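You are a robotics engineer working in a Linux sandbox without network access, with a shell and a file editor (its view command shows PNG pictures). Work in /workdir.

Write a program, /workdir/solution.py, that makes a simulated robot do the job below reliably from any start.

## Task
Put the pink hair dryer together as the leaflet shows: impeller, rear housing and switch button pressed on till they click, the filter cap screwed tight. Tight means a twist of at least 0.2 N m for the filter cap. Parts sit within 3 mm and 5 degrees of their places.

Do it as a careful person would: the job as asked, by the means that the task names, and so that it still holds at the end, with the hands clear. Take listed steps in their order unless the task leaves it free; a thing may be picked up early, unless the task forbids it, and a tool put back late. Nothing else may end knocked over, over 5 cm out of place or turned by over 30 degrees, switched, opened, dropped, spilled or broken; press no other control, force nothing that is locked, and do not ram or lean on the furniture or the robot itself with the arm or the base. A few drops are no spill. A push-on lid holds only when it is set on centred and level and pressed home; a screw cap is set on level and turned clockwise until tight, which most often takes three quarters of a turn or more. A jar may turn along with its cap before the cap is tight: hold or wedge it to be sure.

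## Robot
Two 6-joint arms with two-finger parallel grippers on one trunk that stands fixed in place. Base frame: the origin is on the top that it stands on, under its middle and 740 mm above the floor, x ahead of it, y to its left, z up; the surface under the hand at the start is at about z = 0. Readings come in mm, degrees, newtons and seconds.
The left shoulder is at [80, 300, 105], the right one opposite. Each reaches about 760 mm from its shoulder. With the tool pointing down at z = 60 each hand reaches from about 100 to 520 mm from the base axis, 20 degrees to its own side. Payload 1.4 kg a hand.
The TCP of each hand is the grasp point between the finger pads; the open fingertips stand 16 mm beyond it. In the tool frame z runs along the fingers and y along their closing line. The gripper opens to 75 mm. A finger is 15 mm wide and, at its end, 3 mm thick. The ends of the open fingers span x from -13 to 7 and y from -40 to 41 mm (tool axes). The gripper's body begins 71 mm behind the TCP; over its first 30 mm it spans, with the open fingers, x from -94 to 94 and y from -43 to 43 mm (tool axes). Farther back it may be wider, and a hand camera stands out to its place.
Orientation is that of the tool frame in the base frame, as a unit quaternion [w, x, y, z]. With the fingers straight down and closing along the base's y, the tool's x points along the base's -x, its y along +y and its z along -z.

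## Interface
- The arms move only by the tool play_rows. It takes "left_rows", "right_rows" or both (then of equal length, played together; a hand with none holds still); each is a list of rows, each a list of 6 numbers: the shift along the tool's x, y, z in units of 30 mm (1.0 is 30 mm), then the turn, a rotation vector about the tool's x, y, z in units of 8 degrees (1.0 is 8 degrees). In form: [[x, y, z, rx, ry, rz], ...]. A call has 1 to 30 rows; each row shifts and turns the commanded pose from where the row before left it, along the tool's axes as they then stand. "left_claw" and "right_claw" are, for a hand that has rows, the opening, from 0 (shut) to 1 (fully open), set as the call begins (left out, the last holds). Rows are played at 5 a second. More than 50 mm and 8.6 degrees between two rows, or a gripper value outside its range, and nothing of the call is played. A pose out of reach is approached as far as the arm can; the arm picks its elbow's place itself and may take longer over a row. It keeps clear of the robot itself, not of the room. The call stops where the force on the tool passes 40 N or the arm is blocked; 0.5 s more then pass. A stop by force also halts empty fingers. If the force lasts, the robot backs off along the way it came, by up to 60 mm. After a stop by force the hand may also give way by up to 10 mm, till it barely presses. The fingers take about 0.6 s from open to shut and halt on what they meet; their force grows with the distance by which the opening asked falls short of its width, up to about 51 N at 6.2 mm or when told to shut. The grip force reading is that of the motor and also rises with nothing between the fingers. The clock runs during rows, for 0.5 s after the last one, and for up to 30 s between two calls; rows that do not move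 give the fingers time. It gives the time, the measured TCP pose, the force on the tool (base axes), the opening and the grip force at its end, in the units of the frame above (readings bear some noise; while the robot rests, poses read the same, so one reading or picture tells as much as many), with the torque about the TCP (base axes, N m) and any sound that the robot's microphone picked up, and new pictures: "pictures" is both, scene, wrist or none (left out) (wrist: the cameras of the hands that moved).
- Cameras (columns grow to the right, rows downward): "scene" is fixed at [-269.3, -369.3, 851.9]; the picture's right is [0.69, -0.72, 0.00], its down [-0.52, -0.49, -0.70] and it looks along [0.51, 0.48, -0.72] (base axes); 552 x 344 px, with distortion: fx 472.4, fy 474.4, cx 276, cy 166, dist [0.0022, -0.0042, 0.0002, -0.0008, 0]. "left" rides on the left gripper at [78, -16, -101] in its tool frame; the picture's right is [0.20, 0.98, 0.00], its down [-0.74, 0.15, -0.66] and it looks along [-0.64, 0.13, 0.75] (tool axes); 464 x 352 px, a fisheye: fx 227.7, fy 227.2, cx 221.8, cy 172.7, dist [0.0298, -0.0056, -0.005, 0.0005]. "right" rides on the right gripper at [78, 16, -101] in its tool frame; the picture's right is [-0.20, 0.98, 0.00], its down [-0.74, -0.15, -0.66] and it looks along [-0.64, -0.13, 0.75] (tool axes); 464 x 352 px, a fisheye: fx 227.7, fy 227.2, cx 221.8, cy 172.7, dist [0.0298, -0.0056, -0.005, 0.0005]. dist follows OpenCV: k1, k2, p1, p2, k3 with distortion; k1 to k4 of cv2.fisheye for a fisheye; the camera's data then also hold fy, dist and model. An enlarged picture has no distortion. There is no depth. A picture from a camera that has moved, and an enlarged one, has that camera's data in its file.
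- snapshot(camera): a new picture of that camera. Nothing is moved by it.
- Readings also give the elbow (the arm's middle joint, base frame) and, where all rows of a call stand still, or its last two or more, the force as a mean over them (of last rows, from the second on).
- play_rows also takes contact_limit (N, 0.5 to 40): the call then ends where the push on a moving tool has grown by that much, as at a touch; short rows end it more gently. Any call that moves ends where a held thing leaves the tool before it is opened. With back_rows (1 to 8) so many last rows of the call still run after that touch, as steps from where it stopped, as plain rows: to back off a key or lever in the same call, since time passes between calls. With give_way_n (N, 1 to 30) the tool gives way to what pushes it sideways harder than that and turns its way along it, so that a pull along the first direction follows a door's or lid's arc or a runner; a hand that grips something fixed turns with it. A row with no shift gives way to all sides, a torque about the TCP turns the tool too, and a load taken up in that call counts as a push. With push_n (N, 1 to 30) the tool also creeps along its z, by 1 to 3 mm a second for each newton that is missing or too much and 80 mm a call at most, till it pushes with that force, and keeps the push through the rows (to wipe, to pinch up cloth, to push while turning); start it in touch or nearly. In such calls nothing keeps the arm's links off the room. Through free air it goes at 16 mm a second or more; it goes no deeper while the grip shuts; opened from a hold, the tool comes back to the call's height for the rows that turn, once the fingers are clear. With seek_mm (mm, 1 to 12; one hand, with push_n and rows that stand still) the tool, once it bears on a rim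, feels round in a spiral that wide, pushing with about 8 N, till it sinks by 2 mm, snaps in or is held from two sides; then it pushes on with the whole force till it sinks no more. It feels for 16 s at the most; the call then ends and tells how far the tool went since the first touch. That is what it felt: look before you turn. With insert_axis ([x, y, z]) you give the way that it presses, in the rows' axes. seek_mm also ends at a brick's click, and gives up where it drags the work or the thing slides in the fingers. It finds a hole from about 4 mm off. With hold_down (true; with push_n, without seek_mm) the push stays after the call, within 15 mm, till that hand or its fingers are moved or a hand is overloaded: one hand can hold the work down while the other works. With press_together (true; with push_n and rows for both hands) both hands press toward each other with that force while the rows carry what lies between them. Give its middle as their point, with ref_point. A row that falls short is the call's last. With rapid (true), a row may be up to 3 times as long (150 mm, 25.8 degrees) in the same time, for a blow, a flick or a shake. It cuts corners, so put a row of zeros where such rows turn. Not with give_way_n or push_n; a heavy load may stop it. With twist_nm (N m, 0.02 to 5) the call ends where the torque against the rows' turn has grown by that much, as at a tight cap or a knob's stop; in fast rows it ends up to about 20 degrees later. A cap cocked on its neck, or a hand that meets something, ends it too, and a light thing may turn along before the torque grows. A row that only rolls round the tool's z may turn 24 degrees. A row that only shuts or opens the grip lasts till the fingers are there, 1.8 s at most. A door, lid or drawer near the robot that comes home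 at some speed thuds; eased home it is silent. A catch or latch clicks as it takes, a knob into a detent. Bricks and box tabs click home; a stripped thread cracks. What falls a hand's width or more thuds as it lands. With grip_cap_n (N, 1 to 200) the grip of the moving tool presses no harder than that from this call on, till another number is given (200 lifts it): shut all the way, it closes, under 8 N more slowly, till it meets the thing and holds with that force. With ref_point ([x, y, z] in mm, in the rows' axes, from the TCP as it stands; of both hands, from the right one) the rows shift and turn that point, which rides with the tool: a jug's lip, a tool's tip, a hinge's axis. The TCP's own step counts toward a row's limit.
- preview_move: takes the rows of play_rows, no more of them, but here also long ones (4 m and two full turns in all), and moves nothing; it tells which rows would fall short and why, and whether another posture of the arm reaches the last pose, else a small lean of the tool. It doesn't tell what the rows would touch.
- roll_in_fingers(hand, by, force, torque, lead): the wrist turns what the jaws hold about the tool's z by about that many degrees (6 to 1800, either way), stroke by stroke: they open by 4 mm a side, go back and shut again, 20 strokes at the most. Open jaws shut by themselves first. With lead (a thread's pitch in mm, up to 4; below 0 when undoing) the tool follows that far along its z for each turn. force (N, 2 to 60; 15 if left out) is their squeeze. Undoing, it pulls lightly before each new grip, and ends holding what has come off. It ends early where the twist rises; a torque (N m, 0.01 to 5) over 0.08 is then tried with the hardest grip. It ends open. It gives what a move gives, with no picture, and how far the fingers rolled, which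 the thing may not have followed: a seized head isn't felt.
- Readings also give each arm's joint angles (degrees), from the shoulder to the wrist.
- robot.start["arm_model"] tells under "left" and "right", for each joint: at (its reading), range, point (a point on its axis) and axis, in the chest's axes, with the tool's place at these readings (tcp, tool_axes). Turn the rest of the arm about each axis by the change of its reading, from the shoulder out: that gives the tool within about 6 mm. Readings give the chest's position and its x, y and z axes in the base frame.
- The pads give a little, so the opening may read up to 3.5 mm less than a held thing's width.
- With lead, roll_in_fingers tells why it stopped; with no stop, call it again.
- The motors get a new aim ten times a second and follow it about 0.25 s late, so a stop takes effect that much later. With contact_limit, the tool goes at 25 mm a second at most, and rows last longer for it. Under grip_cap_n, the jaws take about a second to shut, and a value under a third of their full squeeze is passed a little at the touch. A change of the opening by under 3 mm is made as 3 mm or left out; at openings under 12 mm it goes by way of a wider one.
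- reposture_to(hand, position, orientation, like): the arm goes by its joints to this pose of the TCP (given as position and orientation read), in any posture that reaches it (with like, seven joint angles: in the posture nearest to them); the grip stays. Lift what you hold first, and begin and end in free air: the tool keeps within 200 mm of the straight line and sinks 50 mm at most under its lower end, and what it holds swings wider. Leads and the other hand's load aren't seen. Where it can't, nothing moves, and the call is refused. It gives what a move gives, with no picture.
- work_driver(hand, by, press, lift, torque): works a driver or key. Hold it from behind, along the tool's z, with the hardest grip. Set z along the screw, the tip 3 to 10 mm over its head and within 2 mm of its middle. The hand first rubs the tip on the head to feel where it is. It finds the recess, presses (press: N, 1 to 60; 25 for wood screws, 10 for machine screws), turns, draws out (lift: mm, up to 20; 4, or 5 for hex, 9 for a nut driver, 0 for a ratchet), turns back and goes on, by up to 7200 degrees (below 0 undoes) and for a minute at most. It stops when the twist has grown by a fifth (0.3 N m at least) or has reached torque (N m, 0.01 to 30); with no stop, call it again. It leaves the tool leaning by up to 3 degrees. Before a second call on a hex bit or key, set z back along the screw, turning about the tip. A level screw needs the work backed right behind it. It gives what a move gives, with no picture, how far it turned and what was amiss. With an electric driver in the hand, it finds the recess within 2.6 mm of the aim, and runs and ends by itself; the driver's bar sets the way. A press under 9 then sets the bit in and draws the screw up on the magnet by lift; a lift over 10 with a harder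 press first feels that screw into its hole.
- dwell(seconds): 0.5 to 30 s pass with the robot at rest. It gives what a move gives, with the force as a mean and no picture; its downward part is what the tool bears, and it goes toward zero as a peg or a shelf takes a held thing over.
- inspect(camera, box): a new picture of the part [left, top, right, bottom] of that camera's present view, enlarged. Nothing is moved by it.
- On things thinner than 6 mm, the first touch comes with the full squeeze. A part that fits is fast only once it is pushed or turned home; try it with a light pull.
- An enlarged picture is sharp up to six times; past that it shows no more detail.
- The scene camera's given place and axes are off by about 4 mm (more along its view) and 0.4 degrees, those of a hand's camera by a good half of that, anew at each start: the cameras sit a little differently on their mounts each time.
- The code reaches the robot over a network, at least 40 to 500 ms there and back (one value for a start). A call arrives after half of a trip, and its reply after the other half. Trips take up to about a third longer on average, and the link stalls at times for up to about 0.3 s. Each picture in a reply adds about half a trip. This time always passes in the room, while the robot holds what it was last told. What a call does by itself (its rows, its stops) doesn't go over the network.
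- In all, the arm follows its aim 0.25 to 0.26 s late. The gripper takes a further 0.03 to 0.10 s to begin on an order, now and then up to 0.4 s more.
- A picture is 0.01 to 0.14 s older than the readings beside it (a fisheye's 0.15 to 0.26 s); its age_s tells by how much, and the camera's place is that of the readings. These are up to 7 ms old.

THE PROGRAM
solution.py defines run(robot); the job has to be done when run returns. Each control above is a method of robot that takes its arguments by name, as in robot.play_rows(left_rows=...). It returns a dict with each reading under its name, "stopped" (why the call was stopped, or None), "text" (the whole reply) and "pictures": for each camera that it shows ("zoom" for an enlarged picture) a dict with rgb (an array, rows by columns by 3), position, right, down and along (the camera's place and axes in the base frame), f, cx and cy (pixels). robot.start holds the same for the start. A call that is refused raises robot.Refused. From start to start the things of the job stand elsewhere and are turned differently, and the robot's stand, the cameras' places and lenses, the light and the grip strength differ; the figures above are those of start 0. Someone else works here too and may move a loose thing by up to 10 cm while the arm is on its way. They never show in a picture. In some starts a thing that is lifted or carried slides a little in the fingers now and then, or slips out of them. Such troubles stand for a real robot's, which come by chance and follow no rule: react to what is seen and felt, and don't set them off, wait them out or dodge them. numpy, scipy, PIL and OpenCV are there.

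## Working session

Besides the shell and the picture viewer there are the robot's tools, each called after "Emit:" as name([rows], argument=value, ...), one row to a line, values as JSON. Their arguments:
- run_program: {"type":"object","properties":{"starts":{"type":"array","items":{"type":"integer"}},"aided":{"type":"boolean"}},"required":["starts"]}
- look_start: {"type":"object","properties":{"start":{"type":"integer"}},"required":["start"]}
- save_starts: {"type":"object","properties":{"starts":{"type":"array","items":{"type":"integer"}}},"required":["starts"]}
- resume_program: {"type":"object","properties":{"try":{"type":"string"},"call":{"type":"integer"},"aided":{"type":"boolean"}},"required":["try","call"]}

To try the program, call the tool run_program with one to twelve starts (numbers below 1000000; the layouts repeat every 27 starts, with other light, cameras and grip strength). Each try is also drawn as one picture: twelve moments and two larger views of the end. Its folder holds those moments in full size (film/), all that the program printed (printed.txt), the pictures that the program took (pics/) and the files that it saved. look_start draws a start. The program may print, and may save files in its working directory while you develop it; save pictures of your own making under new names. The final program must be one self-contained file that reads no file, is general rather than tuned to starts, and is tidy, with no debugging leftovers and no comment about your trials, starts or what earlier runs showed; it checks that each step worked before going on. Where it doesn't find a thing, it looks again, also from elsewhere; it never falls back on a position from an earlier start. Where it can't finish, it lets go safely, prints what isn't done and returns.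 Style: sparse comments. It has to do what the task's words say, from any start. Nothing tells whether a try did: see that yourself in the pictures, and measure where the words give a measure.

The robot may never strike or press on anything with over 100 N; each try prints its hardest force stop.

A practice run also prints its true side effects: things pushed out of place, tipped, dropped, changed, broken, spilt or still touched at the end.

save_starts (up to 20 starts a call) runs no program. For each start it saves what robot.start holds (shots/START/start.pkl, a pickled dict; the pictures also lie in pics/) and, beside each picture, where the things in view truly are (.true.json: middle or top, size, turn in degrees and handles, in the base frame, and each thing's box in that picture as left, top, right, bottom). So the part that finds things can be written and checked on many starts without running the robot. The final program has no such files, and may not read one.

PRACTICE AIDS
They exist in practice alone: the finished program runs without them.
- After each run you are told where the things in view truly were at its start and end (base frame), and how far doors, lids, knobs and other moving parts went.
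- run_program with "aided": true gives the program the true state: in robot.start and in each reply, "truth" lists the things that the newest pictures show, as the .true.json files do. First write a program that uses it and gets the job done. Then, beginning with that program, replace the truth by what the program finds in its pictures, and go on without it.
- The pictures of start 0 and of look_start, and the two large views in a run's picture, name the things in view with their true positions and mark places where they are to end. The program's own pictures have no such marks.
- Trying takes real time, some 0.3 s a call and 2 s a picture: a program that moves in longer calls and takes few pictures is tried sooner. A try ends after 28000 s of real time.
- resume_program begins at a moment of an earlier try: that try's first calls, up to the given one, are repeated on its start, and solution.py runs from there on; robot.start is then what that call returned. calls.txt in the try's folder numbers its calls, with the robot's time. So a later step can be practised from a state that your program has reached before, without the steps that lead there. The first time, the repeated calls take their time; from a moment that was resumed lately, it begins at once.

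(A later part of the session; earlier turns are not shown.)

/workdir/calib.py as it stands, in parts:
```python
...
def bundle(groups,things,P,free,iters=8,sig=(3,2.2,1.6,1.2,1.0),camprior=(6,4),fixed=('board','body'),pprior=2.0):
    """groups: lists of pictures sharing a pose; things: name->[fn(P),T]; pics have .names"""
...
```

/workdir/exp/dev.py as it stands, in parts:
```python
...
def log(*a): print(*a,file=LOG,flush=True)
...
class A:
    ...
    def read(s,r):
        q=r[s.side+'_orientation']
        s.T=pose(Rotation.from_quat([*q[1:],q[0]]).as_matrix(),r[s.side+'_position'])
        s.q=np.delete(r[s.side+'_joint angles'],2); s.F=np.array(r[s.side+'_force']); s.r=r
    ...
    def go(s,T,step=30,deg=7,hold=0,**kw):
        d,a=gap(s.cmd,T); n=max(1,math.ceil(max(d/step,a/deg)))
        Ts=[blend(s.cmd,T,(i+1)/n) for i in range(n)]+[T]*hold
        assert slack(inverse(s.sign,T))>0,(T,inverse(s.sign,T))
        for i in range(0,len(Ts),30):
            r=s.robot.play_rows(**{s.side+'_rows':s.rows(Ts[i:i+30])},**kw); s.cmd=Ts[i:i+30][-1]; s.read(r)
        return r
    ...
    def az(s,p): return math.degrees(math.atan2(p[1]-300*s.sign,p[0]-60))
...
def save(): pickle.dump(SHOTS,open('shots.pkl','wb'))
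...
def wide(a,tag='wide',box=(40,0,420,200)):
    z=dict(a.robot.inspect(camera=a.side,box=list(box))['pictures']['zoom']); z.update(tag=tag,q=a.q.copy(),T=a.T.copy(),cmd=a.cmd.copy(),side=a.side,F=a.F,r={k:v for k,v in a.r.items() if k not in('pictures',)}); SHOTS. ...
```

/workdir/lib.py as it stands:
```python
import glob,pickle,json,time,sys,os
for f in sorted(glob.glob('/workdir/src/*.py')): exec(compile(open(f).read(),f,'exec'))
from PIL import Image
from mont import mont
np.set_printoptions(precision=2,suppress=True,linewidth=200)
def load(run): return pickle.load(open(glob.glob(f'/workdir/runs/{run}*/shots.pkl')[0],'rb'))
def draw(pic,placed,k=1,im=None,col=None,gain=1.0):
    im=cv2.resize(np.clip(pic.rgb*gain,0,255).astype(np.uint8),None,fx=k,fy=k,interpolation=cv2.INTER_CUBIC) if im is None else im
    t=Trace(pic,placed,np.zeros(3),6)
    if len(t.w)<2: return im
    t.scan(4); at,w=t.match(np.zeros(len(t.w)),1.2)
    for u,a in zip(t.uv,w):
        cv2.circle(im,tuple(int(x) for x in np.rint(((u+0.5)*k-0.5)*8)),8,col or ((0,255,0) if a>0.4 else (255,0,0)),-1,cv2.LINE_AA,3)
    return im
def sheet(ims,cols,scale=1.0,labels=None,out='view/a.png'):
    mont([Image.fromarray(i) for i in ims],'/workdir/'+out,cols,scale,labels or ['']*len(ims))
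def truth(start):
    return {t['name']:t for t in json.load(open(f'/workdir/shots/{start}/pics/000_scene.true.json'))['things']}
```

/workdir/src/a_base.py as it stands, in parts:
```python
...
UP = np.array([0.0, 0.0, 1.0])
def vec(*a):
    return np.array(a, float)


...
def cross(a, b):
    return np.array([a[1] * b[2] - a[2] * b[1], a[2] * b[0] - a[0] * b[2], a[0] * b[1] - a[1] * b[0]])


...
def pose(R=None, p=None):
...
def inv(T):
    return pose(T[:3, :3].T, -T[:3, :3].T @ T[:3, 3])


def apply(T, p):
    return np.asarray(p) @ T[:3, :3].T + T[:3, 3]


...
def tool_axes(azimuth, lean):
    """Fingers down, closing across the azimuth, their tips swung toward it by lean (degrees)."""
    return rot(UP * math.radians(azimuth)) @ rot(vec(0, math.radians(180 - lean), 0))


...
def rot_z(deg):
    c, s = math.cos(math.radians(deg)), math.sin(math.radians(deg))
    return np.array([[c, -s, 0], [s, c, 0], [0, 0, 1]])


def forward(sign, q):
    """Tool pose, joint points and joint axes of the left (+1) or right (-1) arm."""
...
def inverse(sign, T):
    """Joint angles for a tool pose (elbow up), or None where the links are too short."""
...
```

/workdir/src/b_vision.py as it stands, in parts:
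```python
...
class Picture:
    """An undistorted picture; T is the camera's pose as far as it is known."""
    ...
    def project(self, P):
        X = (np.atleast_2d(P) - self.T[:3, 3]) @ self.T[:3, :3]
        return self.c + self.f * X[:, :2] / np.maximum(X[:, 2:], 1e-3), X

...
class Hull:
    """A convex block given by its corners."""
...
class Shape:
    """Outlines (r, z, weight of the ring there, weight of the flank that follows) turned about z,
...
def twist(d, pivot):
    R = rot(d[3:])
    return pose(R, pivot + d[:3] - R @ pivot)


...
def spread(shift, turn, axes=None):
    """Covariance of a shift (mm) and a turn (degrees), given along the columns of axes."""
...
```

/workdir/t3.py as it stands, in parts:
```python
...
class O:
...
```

View /workdir/view/a.png

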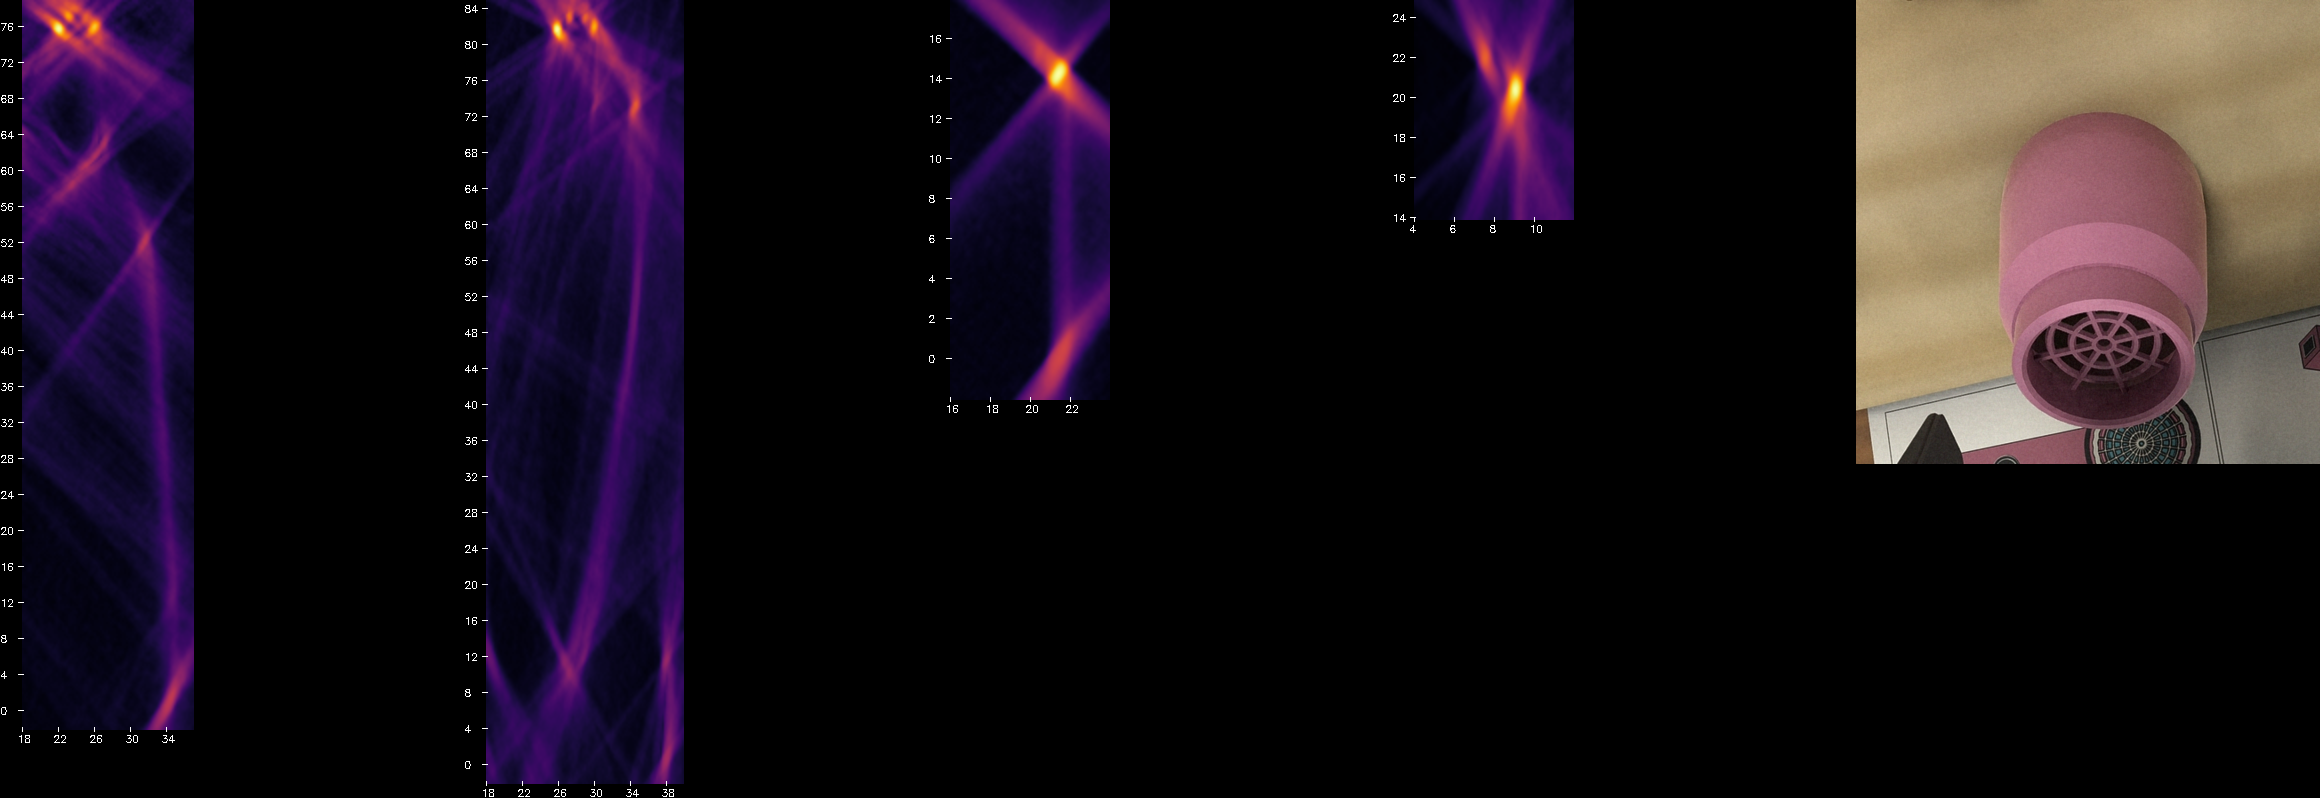

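```bash
cd /workdir
cat > exp/e4.py <<'E'
def run(robot):
    a=A(robot,'right')
    def st(t): log(t,'p',a.T[:3,3],'c-p',a.cmd[:3,3]-a.T[:3,3],'cmd-q',inverse(-1,a.cmd)-a.q,'F',a.F,a.r['right_wrist_torque'],a.r['stopped'],[k for k in a.r if not k.startswith(('left','right','chest')) and k not in('text','stopped','truth','pictures','time_s')],a.r['time_s'])
    p=vec(350,-250,14+20);az=a.az(p);R=tool_axes(az,20)
    def probe(t):
        # estimate the true command: approach the same pose from two sides
        T0=pose(R,p+60*UP);q0=inverse(-1,T0);qs=[]
        for s in(1,-1):
            a.go(forward(-1,q0+s*4)[0],step=10,deg=3);a.go(T0,step=5,deg=1.5,hold=2);qs.append(a.q-q0)
        log('PROBE',t,'mean',(qs[0]+qs[1])/2,'half',(qs[0]-qs[1])/2)
    def resync():
        T0=pose(R,p+60*UP);q=Rotation.from_matrix(R).as_quat()
        r=robot.reposture_to(hand='right',position=list(map(float,T0[:3,3])),orientation=[float(q[3]),*map(float,q[:3])]);a.cmd=T0;a.read(r);st('reposture')
    a.go(pose(R,p+60*UP),right_claw=0,hold=3);probe('fresh')
    a.go(pose(R,p+5*UP),step=10,hold=1);st('above');wide(a)
    for k in range(1,9):
        a.go(pose(R,p-10*k*UP+5*UP),step=5,hold=2);st(f'down{10*k}')
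        if k%2==0: wide(a)
        if a.r['stopped']: log(a.r['text'][:300]);break
    a.go(pose(R,p+60*UP),step=10);st('up');probe('after plain');resync();probe('after resync')
    a.go(pose(R,p+10*UP),step=10)
    a.go(pose(R,p-30*UP),step=2,contact_limit=4);st('contact');log(a.r['text'][:300]);a.cmd=a.T.copy()
    a.go(pose(R,p+60*UP),step=10);probe('after contact');resync()
    a.go(pose(R,p+0*UP),step=10)
    a.go(a.cmd,hold=12,push_n=20);st('push');log(a.r['text'][:300]);a.cmd=a.T.copy()
    a.go(a.cmd,hold=2);st('after push')
    a.go(pose(R,p+60*UP),step=10);probe('after push');resync()
    a.go(pose(R,p-5*UP),step=5,hold=1);st('touch');q0=a.q.copy()
    T,P,Ax=forward(-1,q0);tip=apply(T,[3,0,16]);tau=np.array([x@cross(tip-pp,-UP)/1000 for pp,x in zip(P,Ax)]);log('tau/N',tau*1000)
    for F in(5,10,20,30,10,0):
        a.go(forward(-1,q0+np.degrees(tau*F/vec(80,80,80,10,10,10)))[0],step=5,deg=1.5,hold=2);st(f'ff {F}')
        if F in(10,30): wide(a)
        if a.r['stopped']: log(a.r['text'][:300]);break
    a.go(pose(R,p+60*UP),step=10);probe('after ff')
    save()
E
cat src/a_base.py exp/dev.py exp/e4.py > solution.py
```

```text
(no output)
```

Emit:
run_program(starts=[12])

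```text
start 12: the program ran to its end; ended at 137 s after 58 calls; force stops 1, the hardest at 47 N; side effects: none; picture: runs/006_start12/film.png
truly, at the start (base frame, mm): mica liner middle [356.0, 66.0, 44.0], turned -142.0 degrees; heater core middle [147.0, -27.0, 43.0], turned 57.0 degrees; dryer motor middle [170.0, 40.0, 37.0], turned 142.0 degrees; lint filter middle [590.0, -173.0, 22.0], turned -29.0 degrees; dryer impeller middle [259.0, 11.0, 25.0], turned -165.0 degrees; rear housing middle [501.0, -84.0, 52.0], turned -39.0 degrees; filter cap middle [494.0, -233.0, 24.0], turned 63.0 degrees; switch button middle [236.0, -61.0, 22.0], turned -71.0 degrees; dryer body middle [388.0, -140.0, 55.0], turned -39.0 degrees; dryer board middle [384.0, -118.0, 30.0], turned -39.0 degrees; dryer leaflet middle [551.0, 88.0, 133.0], turned -39.0 degrees
truly, at the end (base frame, mm): mica liner middle [356.0, 66.0, 44.0], turned -142.0 degrees; heater core middle [147.0, -27.0, 43.0], turned 57.0 degrees; dryer motor middle [170.0, 40.0, 37.0], turned 142.0 degrees; lint filter middle [590.0, -173.0, 22.0], turned -29.0 degrees; dryer impeller middle [259.0, 11.0, 25.0], turned -165.0 degrees; rear housing middle [501.0, -84.0, 52.0], turned -39.0 degrees; filter cap middle [494.0, -233.0, 24.0], turned 63.0 degrees; switch button middle [236.0, -61.0, 22.0], turned -71.0 degrees; dryer body middle [388.0, -140.0, 55.0], turned -39.0 degrees; dryer board middle [384.0, -118.0, 30.0], turned -39.0 degrees; dryer leaflet middle [551.0, 88.0, 133.0], turned -39.0 degrees
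```

```bash
cd /workdir; sed 's/  */ /g' runs/006*/log.txt | grep -vE '^(left_|right_|chest)' | sed "s/\['right joints allow[^]]*\]//"
```

```text
PROBE fresh mean [-0.03 0.04 0.18 -0.08 0. -0.1 ] half [0.35 0.85 1. 0.8 0.7 0.6 ]
above p [ 351.7 -249.9 46.9] c-p [-1.7 -0.1 -7.9] cmd-q [ 0.38 0.65 1.2 -1.45 0.7 0.5 ] F [0.7 0.3 2. ] [0.05, 0.04, 0.01] None [] 16.3
down10 p [ 352.1 -250.1 36.6] c-p [-2.1 0.1 -7.6] cmd-q [ 0.38 0.72 1.08 -1.2 0.7 0.5 ] F [0.4 0.3 1.5] [0.03, 0.07, -0.01] None [] 18.7
down20 p [ 351.8 -249.9 33.1] c-p [ -1.8 -0.1 -14.1] cmd-q [ 0.38 1.4 1.88 -2.78 0.7 0.5 ] F [-1.3 0.2 10. ] [0.03, 0.08, 0.03] None [] 20.5
down30 p [ 351.4 -249.8 32.2] c-p [ -1.4 -0.2 -23.2] cmd-q [ 0.28 2.79 2.7 -4.59 0.7 0.4 ] F [-2.9 -0.9 18.9] [-0.03, 0.18, 0.04] None [] 22.9
down40 p [ 351.4 -249.8 31. ] c-p [ -1.4 -0.2 -32. ] cmd-q [ 0.28 4.17 3.55 -6.52 0.7 0.5 ] F [-6.2 -1.3 25.8] [-0.03, 0.21, 0.0] None [] 24.7
down50 p [ 350.4 -250.1 27.6] c-p [ -0.4 0.1 -38.6] cmd-q [ 0.28 5.27 4.21 -8.38 0.7 0.5 ] F [-9.6 -2.5 33.2] [-0.03, 0.25, 0.03] None [] 27.2
down60 p [ 352.7 -251.5 32.9] c-p [ -2.7 1.5 -53.9] cmd-q [ 0.48 7.68 5.69 -11.16 0.2 0.6 ] F [-0.5 -0.9 1.6] [-0.04, 0.06, -0.01] stopped in row 4 (right hand): the force on the tool passed its limit at 47 N (the readings are from after the stop); the commanded pose is now the measured one ['stops so far', 'stopped in row 4 (right hand)'] 28.8
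time_s: 28.8
up p [ 349.3 -253.1 131.3] c-p [ 0.7 3.1 -37.3] cmd-q [ 0.58 0.91 7.62 -8.42 0.3 0.7 ] F [ 0.2 -0.4 -1. ] [0.01, -0.1, -0.01] None ['stops so far'] 32.8
PROBE after plain mean [-0.38 -1.86 -8.72 9.72 -0.7 -0.5 ] half [0.4 0.65 0.9 0.9 0.7 0.7 ]
reposture p [ 342.6 -252.1 97.7] c-p [ 7.4 2.1 -3.7] cmd-q [ 0.48 0.71 0.42 -2.22 0.7 0.6 ] F [0.4 0.2 0.7] [0.03, 0.02, 0.03] None ['stops so far'] 45.7
PROBE after resync mean [ 0.02 0.09 0.23 0.12 0.1 -0. ] half [0.4 1. 0.85 1.1 0.7 0.6 ]
contact p [ 351.1 -250.4 33.7] c-p [ -1.1 0.4 -29.7] cmd-q [ 0.38 3.37 3.88 -6.65 0.7 0.5 ] F [ 0.2 -0.3 3.3] [-0.01, 0.04, -0.04] stopped in row 12 (right hand): the force on the tool changed by as much as was asked; the commanded pose now lies on the row's line, as far along as the tool got ['stops so far', 'stopped in row 12 (right hand)'] 62.7
time_s: 62.7
righ
PROBE after contact mean [ 0.42 0.64 -0.27 0.57 0.55 0.7 ] half [0.6 0.95 1.05 0.75 0.75 0.8 ]
reposture p [ 355.3 -249.9 100.6] c-p [-5.3 -0.1 -6.6] cmd-q [0.28 0.31 1.02 0.18 0.2 0.1 ] F [0.7 0.2 1.2] [-0.03, 0.02, 0.04] None ['stops so far'] 78.0
push p [ 353.8 -250. 31.6] c-p [-3.8 0. 2.4] cmd-q [ 0.28 -0.82 0.1 1.02 0.2 0.1 ] F [-6.8 -1.7 21.2] [-0.03, 0.23, 0.01] None ['stops so far'] 83.7
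time_s: 83.7
after push p [ 353.8 -250. 31.6] c-p [0. 0. 0.] cmd-q [ 0.02 -0.11 0.03 0.01 -0.11 -0.12] F [-6.5 -1.6 20.7] [-0.02, 0.24, 0.01] None ['stops so far'] 85.2
PROBE after push mean [ 0.07 2.99 3.13 -5.43 0.3 0.3 ] half [0.45 1. 1.05 0.85 0.5 0.6 ]
reposture p [ 349.9 -251.1 82.4] c-p [ 0.1 1.1 11.6] cmd-q [ 0.28 -1.19 -1.38 1.58 0.3 0.3 ] F [-0.6 -1.1 -1.7] [0.0, -0.05, 0.02] None ['stops so far'] 100.4
touch p [ 351.9 -250.6 37.2] c-p [-1.9 0.6 -8.2] cmd-q [ 0.28 0.92 0.98 -1.2 0.3 0.2 ] F [0.3 0.8 2.1] [-0.02, 0.02, -0.02] None ['stops so far'] 104.2
tau/N [ 0. 278.97 281.74 46.63 0.74 -0.17]
ff 5 p [ 347.9 -252.2 35. ] c-p [-8.61 -0.4 -8.05] cmd-q [0.2 0.9 0.71 0.74 0.02 0.1 ] F [-1.8 0.5 1.5] [-0.02, -0.02, 0.05] None ['stops so far'] 106.1
ff 10 p [ 344.1 -252. 32.3] c-p [-17.84 -2.85 -14.8 ] cmd-q [ 0. 1.7 1.42 1.77 -0.06 0.09] F [-0.6 0.2 6.6] [0.05, 0.01, 0.0] None ['stops so far'] 108.3
ff 20 p [ 342.6 -252.3 31.1] c-p [-43.33 -7.2 -29.84] cmd-q [0.1 3.6 3.24 4.24 0.08 0.08] F [ 1.5 -0.8 16.1] [0.0, 0.02, 0.0] None ['stops so far'] 111.7
ff 30 p [ 338.4 -252.7 26. ] c-p [-67.04 -11.6 -37.38] cmd-q [-0. 4.89 4.85 6.72 0.13 0.07] F [ 1.4 0. 22.9] [0.0, 0.02, 0.04] None ['stops so far'] 114.5
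ff 10 p [ 344.1 -252. 32.2] c-p [-17.84 -2.85 -14.7 ] cmd-q [ 0. 1.7 1.42 1.67 -0.06 -0.01] F [-2.1 -1.5 7.8] [0.02, -0.03, 0.01] None ['stops so far'] 119.1
ff 0 p [ 345.1 -251.9 33.5] c-p [6.84 1.48 3.77] cmd-q [ 0.1 -0.2 -0.5 -0.9 0. 0.1] F [-1.5 -0.3 2.2] [0.03, 0.03, 0.03] None ['stops so far'] 122.5
PROBE after ff mean [0.12 0.19 0.03 0.17 0.05 0.2 ] half [0.4 0.8 0.95 0.95 0.65 0.7 ]
```

```bash
cd /workdir
cat > t10.py <<'E'
from calib import *
import t3
_,Ts,P=pickle.load(open('cal.pkl','rb'))
pl=[(getattr(t3,n)(P),Ts[n]) for n in('board','body','lint','cap','button','liner','motor')]
S=load('006');E0=None;M=twist(np.r_[-3,3,1,S[0]['T'][:3,:3]@np.radians([-1,-2,1.3])],S[0]['T'][:3,3])
for s in S:
    p=Picture(s);p.T=inv(M)@p.T
    F=Fit([p],pl,s['T'][:3,3],spread(4,1.5));M=M@F.M
    Tt=inv(M)@s['T'];dq=inverse(-1,Tt)-inverse(-1,s['T'])
    if E0 is None:E0=dq
    print(round(F.score,2),'tip',apply(Tt,[3,0,16]),'dq',dq-E0,'tau',np.radians(inverse(-1,s['cmd'])-s['q'])*vec(80,80,80,10,10,10),s['F'])
E
python3 t10.py
```

```text
0.62 tip [ 355.76 -252.39   29.89] dq [0. 0. 0. 0. 0. 0.] tau [ 0.53  0.91  1.68 -0.25  0.12  0.09] [0.7 0.3 2. ]
0.65 tip [ 355.72 -252.78   16.65] dq [ 0.11  0.47 -0.77  0.95  0.27 -0.02] tau [ 0.53  1.96  2.62 -0.49  0.12  0.09] [-1.3  0.2 10. ]
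0.62 tip [ 356.1  -252.33   15.99] dq [ 0.07 -0.03 -0.52  0.65  0.16  0.01] tau [ 0.39  5.83  4.95 -1.14  0.12  0.09] [-6.2 -1.3 25.8]
0.59 tip [ 357.52 -254.18   15.46] dq [ 0.11  0.09 -0.01 -0.06  0.25  0.09] tau [ 0.67 10.72  7.94 -1.95  0.03  0.1 ] [-0.5 -0.9  1.6]
0.64 tip [ 348.35 -254.71   16.43] dq [ 0.14  0.32 -0.63  0.63  0.28  0.03] tau [ 0.    2.37  1.98  0.31 -0.01  0.02] [-0.6  0.2  6.6]
0.64 tip [ 348.64 -254.84   16.49] dq [ 0.06 -0.37 -1.28  0.32  0.28  0.01] tau [-0.    6.83  6.78  1.17  0.02  0.01] [ 1.4  0.  22.9]
0.65 tip [ 348.51 -254.88   16.51] dq [ 0.1   0.35 -0.72  0.69  0.27 -0.02] tau [ 0.    2.37  1.98  0.29 -0.01 -0.  ] [-2.1 -1.5  7.8]
```

```bash
cd /workdir; cat > t11.py <<'E'
from calib import *
groups,Ts,P=pickle.load(open('cal.pkl','rb'))
ims=[]
for i in (15,16,17):
    p=groups[i][0];T=Ts['impeller'];c=p.project(apply(T,[0,0,10]))[0][0];x0,y0=(c-140).astype(int)
    im=cv2.resize(p.rgb[y0:y0+280,x0:x0+280],None,fx=2.2,fy=2.2,interpolation=cv2.INTER_CUBIC)
    for r,z,col in((25,2,(255,0,0)),(25,13,(0,255,0)),(9,0,(0,0,255)),(9,13,(0,255,255))):
        for a in range(0,360,10):
            u=(p.project(apply(T,rot_z(a)@vec(r,0,z)))[0][0]-[x0,y0]+.5)*2.2-.5
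            cv2.circle(im,tuple(u.astype(int)),1,col,-1)
            if r==25 and z==13 and a%30==0: cv2.putText(im,str(a),tuple(u.astype(int)),0,0.35,col)
    ims.append(im)
sheet(ims,3)
E
python3 t11.py
```

```text
(no output)
```

View /workdir/view/a.png

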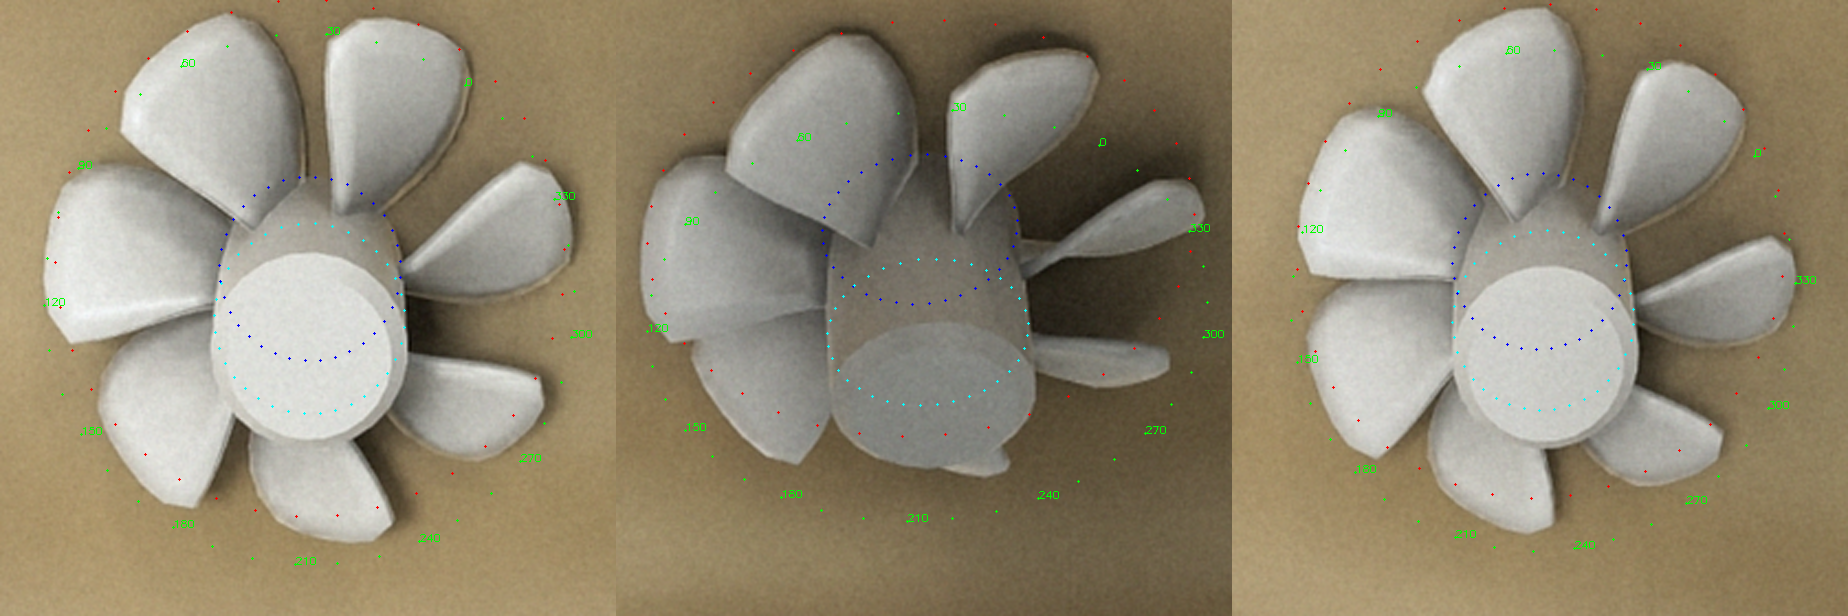

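```bash
cd /workdir; cat > t12.py <<'E'
from calib import *
import t3
from t3 import O
groups,Ts,P=pickle.load(open('cal.pkl','rb'))
BL=[(9,72,10.5),(22.5,78,9.5),(25,73,8.5),(25,60,5.5),(24.8,48,3),(22,42,2),(16,39.5,1.3),(9,42,1)]
for i,(r,a,z) in enumerate(BL): P.update({f'impeller_r{i}':float(r),f'impeller_a{i}':float(a),f'impeller_z{i}':float(z)})
P.update(impeller_h=20.5,impeller_rt=7.5,heater_w=22.,heater_t=1.,heater_z=43.,heater_h=57.,housing_R=34.5,housing_r1=31.8,housing_z1=52.,housing_z0=12.,housing_r2=27.6,housing_z2=63.5,housing_h=76.,
  body_r0=28.,body_r1=33.3,body_z2=56.,body_zs=73.,body_w=15.,body_zt=61.,body_zl=37.,body_e=149.5,lint_r=21.,lint_z0=0.3,lint_h=15.,lint_rt=20.,stem_z0=61.,stem_z1=68.,stem_rt=2.2,stem_z2=69.,
  button_H=16.,motor_H=46.,motor_zt=36.,motor_z=34.5,cap_h=20.,liner_h=60.)
def impeller(P):
    p=O(P,'impeller');L=[];Bk=[]
    for k in range(7):
        v=np.array([rot_z(k*360/7+P[f'impeller_a{i}'])@vec(P[f'impeller_r{i}'],0,P[f'impeller_z{i}']) for i in range(8)])
        L+=[(a,b,1) for a,b in zip(v,v[1:])];Bk.append(Hull(v.mean(0)+(v-v.mean(0))*0.88))
    return Shape([[(p.r,0,0,0),(p.r,11,0,1),(p.r,p.h,1,0),(p.rt,22,1,0),(0,22,0,0)]],L,Bk)
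def heater(P):
    p=O(P,'heater');L=[]
    for k in range(4):
        R=rot_z(90*k)
        for s in(-1,1): L+=[(R@vec(8,s*p.t,p.z),R@vec(p.w,s*p.t,p.z),1),(R@vec(p.w,s*p.t,0),R@vec(p.w,s*p.t,p.z),1)]
    return Shape([[(p.r,p.z,1,1),(p.r,57,1,0),(0,57,0,0)]],L,[box(-p.w,p.w,-p.t,p.t,0,p.z),box(-p.t,p.t,-p.w,p.w,0,p.z)])
def housing(P):
    p=O(P,'housing');return Shape([[(0,0,0,0),(p.R,0,1,1),(p.R,p.z0,0,1),(p.r1,p.z1,1,1),(p.r2,p.z2,0,0),(p.rn,p.z2,1,1),(p.rn,76,1,0),(p.ri,76,1,0),(p.ri,66,0,0)]])
def body(P):
    p=O(P,'body');L=[((40,s*p.w,z),(143,s*p.w,z),1) for s in(-1,1) for z in(p.zt,p.zl)]
    return Shape([[(p.rb,0,1,1),(p.rb,p.zb,1,0),(p.r0,p.zb,0,0)],[(p.r0,11.5,0,1),(p.r1,38,0,1),(p.R,p.z2,0,1),(p.R,p.zs,1,0),(p.rs,p.zs,1,1),(p.rs,82,1,0),(p.ri,82,1,0),(p.ri,14,0,0)]],L,blocks=[box(30,149.5,-p.w,p.w,p.zl,p.zt)])
def lint(P):
    p=O(P,'lint');return Shape([[(0,0,0,0),(p.r,p.z0,1,1),(p.r,p.h,1,0),(p.rt,16,0,0),(0,16,0,0)]])
def stem(P):
    p=O(P,'stem');return Shape([[(p.r,p.z0,1,1),(p.r,p.z1,1,0),(p.rt,p.z2,1,0),(0,p.z2,0,0)]])
fn=lambda n:globals().get(n) or getattr(t3,n)
things={n:[fn(n),T] for n,T in Ts.items()}
free=[k for k in P if k.startswith('impeller_') and k not in('impeller_r0','impeller_r7')]+'heater_w heater_t heater_z heater_r housing_R housing_r1 housing_z1 housing_z0 housing_r2 housing_z2 housing_rn housing_ri body_r0 body_r1 body_z2 body_R body_zs body_rs body_ri body_rb body_zb body_w body_zt body_zl lint_r lint_h lint_z0 stem_r stem_z0 stem_z1 stem_rt stem_z2 button_r button_h button_rt liner_r liner_ri cap_r cap_ri motor_R motor_Ri motor_h motor_r motor_z motor_rt motor_rs'.split()
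bundle(groups,things,P,free,iters=14,sig=(6,6,5,5,4,4,3,3,2.2,1.6,1.2,1.0))
print(apply(inv(Ts['body']),Ts['stem'][:3,3]))
pickle.dump((groups,Ts,P),open('cal2.pkl','wb'))
ims=[draw(g[0],[(things[n][0](P),things[n][1]) for n in g[0].names],gain=1.1) for i,g in enumerate(groups) if i in(3,5,9,10,15,16,22,23)]
sheet(ims,4,0.9)
E
python3 t12.py
```

```text
score 0.6964294095721771
impeller_r=8.99(0.03) impeller_h=21.93(0.09) impeller_a0=71.70(0.34) impeller_z0=10.50(0.13) impeller_r1=23.29(0.09) impeller_a1=81.88(0.14) impeller_z1=10.61(0.11) impeller_r2=25.49(0.07) impeller_a2=73.41(0.34) impeller_z2=9.33(0.15) impeller_r3=25.74(0.06) impeller_a3=61.59(0.65) impeller_z3=6.54(0.21) impeller_r4=25.28(0.09) impeller_a4=51.36(0.30) impeller_z4=4.02(0.16) impeller_r5=22.35(0.18) impeller_a5=43.69(0.31) impeller_z5=2.72(0.17) impeller_r6=16.51(0.31) impeller_a6=38.28(0.30) impeller_z6=0.61(0.24) impeller_a7=41.56(0.67) impeller_z7=2.83(0.35) impeller_rt=8.98(0.03) heater_w=21.89(0.06) heater_t=1.01(0.02) heater_z=42.60(0.10) heater_r=8.03(0.03) housing_R=34.39(0.08) housing_r1=31.62(0.06) housing_z1=51.74(0.08) housing_z0=16.56(1.07) housing_r2=27.72(0.18) housing_z2=61.70(0.08) housing_rn=26.08(0.05) housing_ri=21.91(0.05) body_r0=27.38(0.12) body_r1=32.22(0.10) body_z2=50.42(0.73) body_R=34.49(0.03) body_zs=73.06(0.07) body_rs=30.01(0.03) body_ri=25.84(0.03) body_rb=37.81(0.04) body_zb=11.47(0.13) body_w=14.98(0.04) body_zt=58.26(0.11) body_zl=36.21(0.15) lint_r=21.01(0.09) lint_h=16.61(0.64) lint_z0=2.62(0.69) stem_r=3.00(0.05) stem_z0=59.62(0.24) stem_z1=66.75(0.23) stem_rt=3.05(0.07) stem_z2=66.71(0.23) button_r=8.98(0.02) button_h=13.92(0.05) button_rt=7.01(0.02) liner_r=25.53(0.04) liner_ri=22.95(0.04) cap_r=29.76(0.04) cap_ri=26.26(0.04) motor_R=25.57(0.05) motor_Ri=21.03(0.04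) motor_h=11.34(0.09) motor_r=12.07(0.03) motor_z=34.28(0.09) motor_rt=10.47(0.04) motor_rs=2.00(0.05)
[85.53  0.52  0.  ]
```

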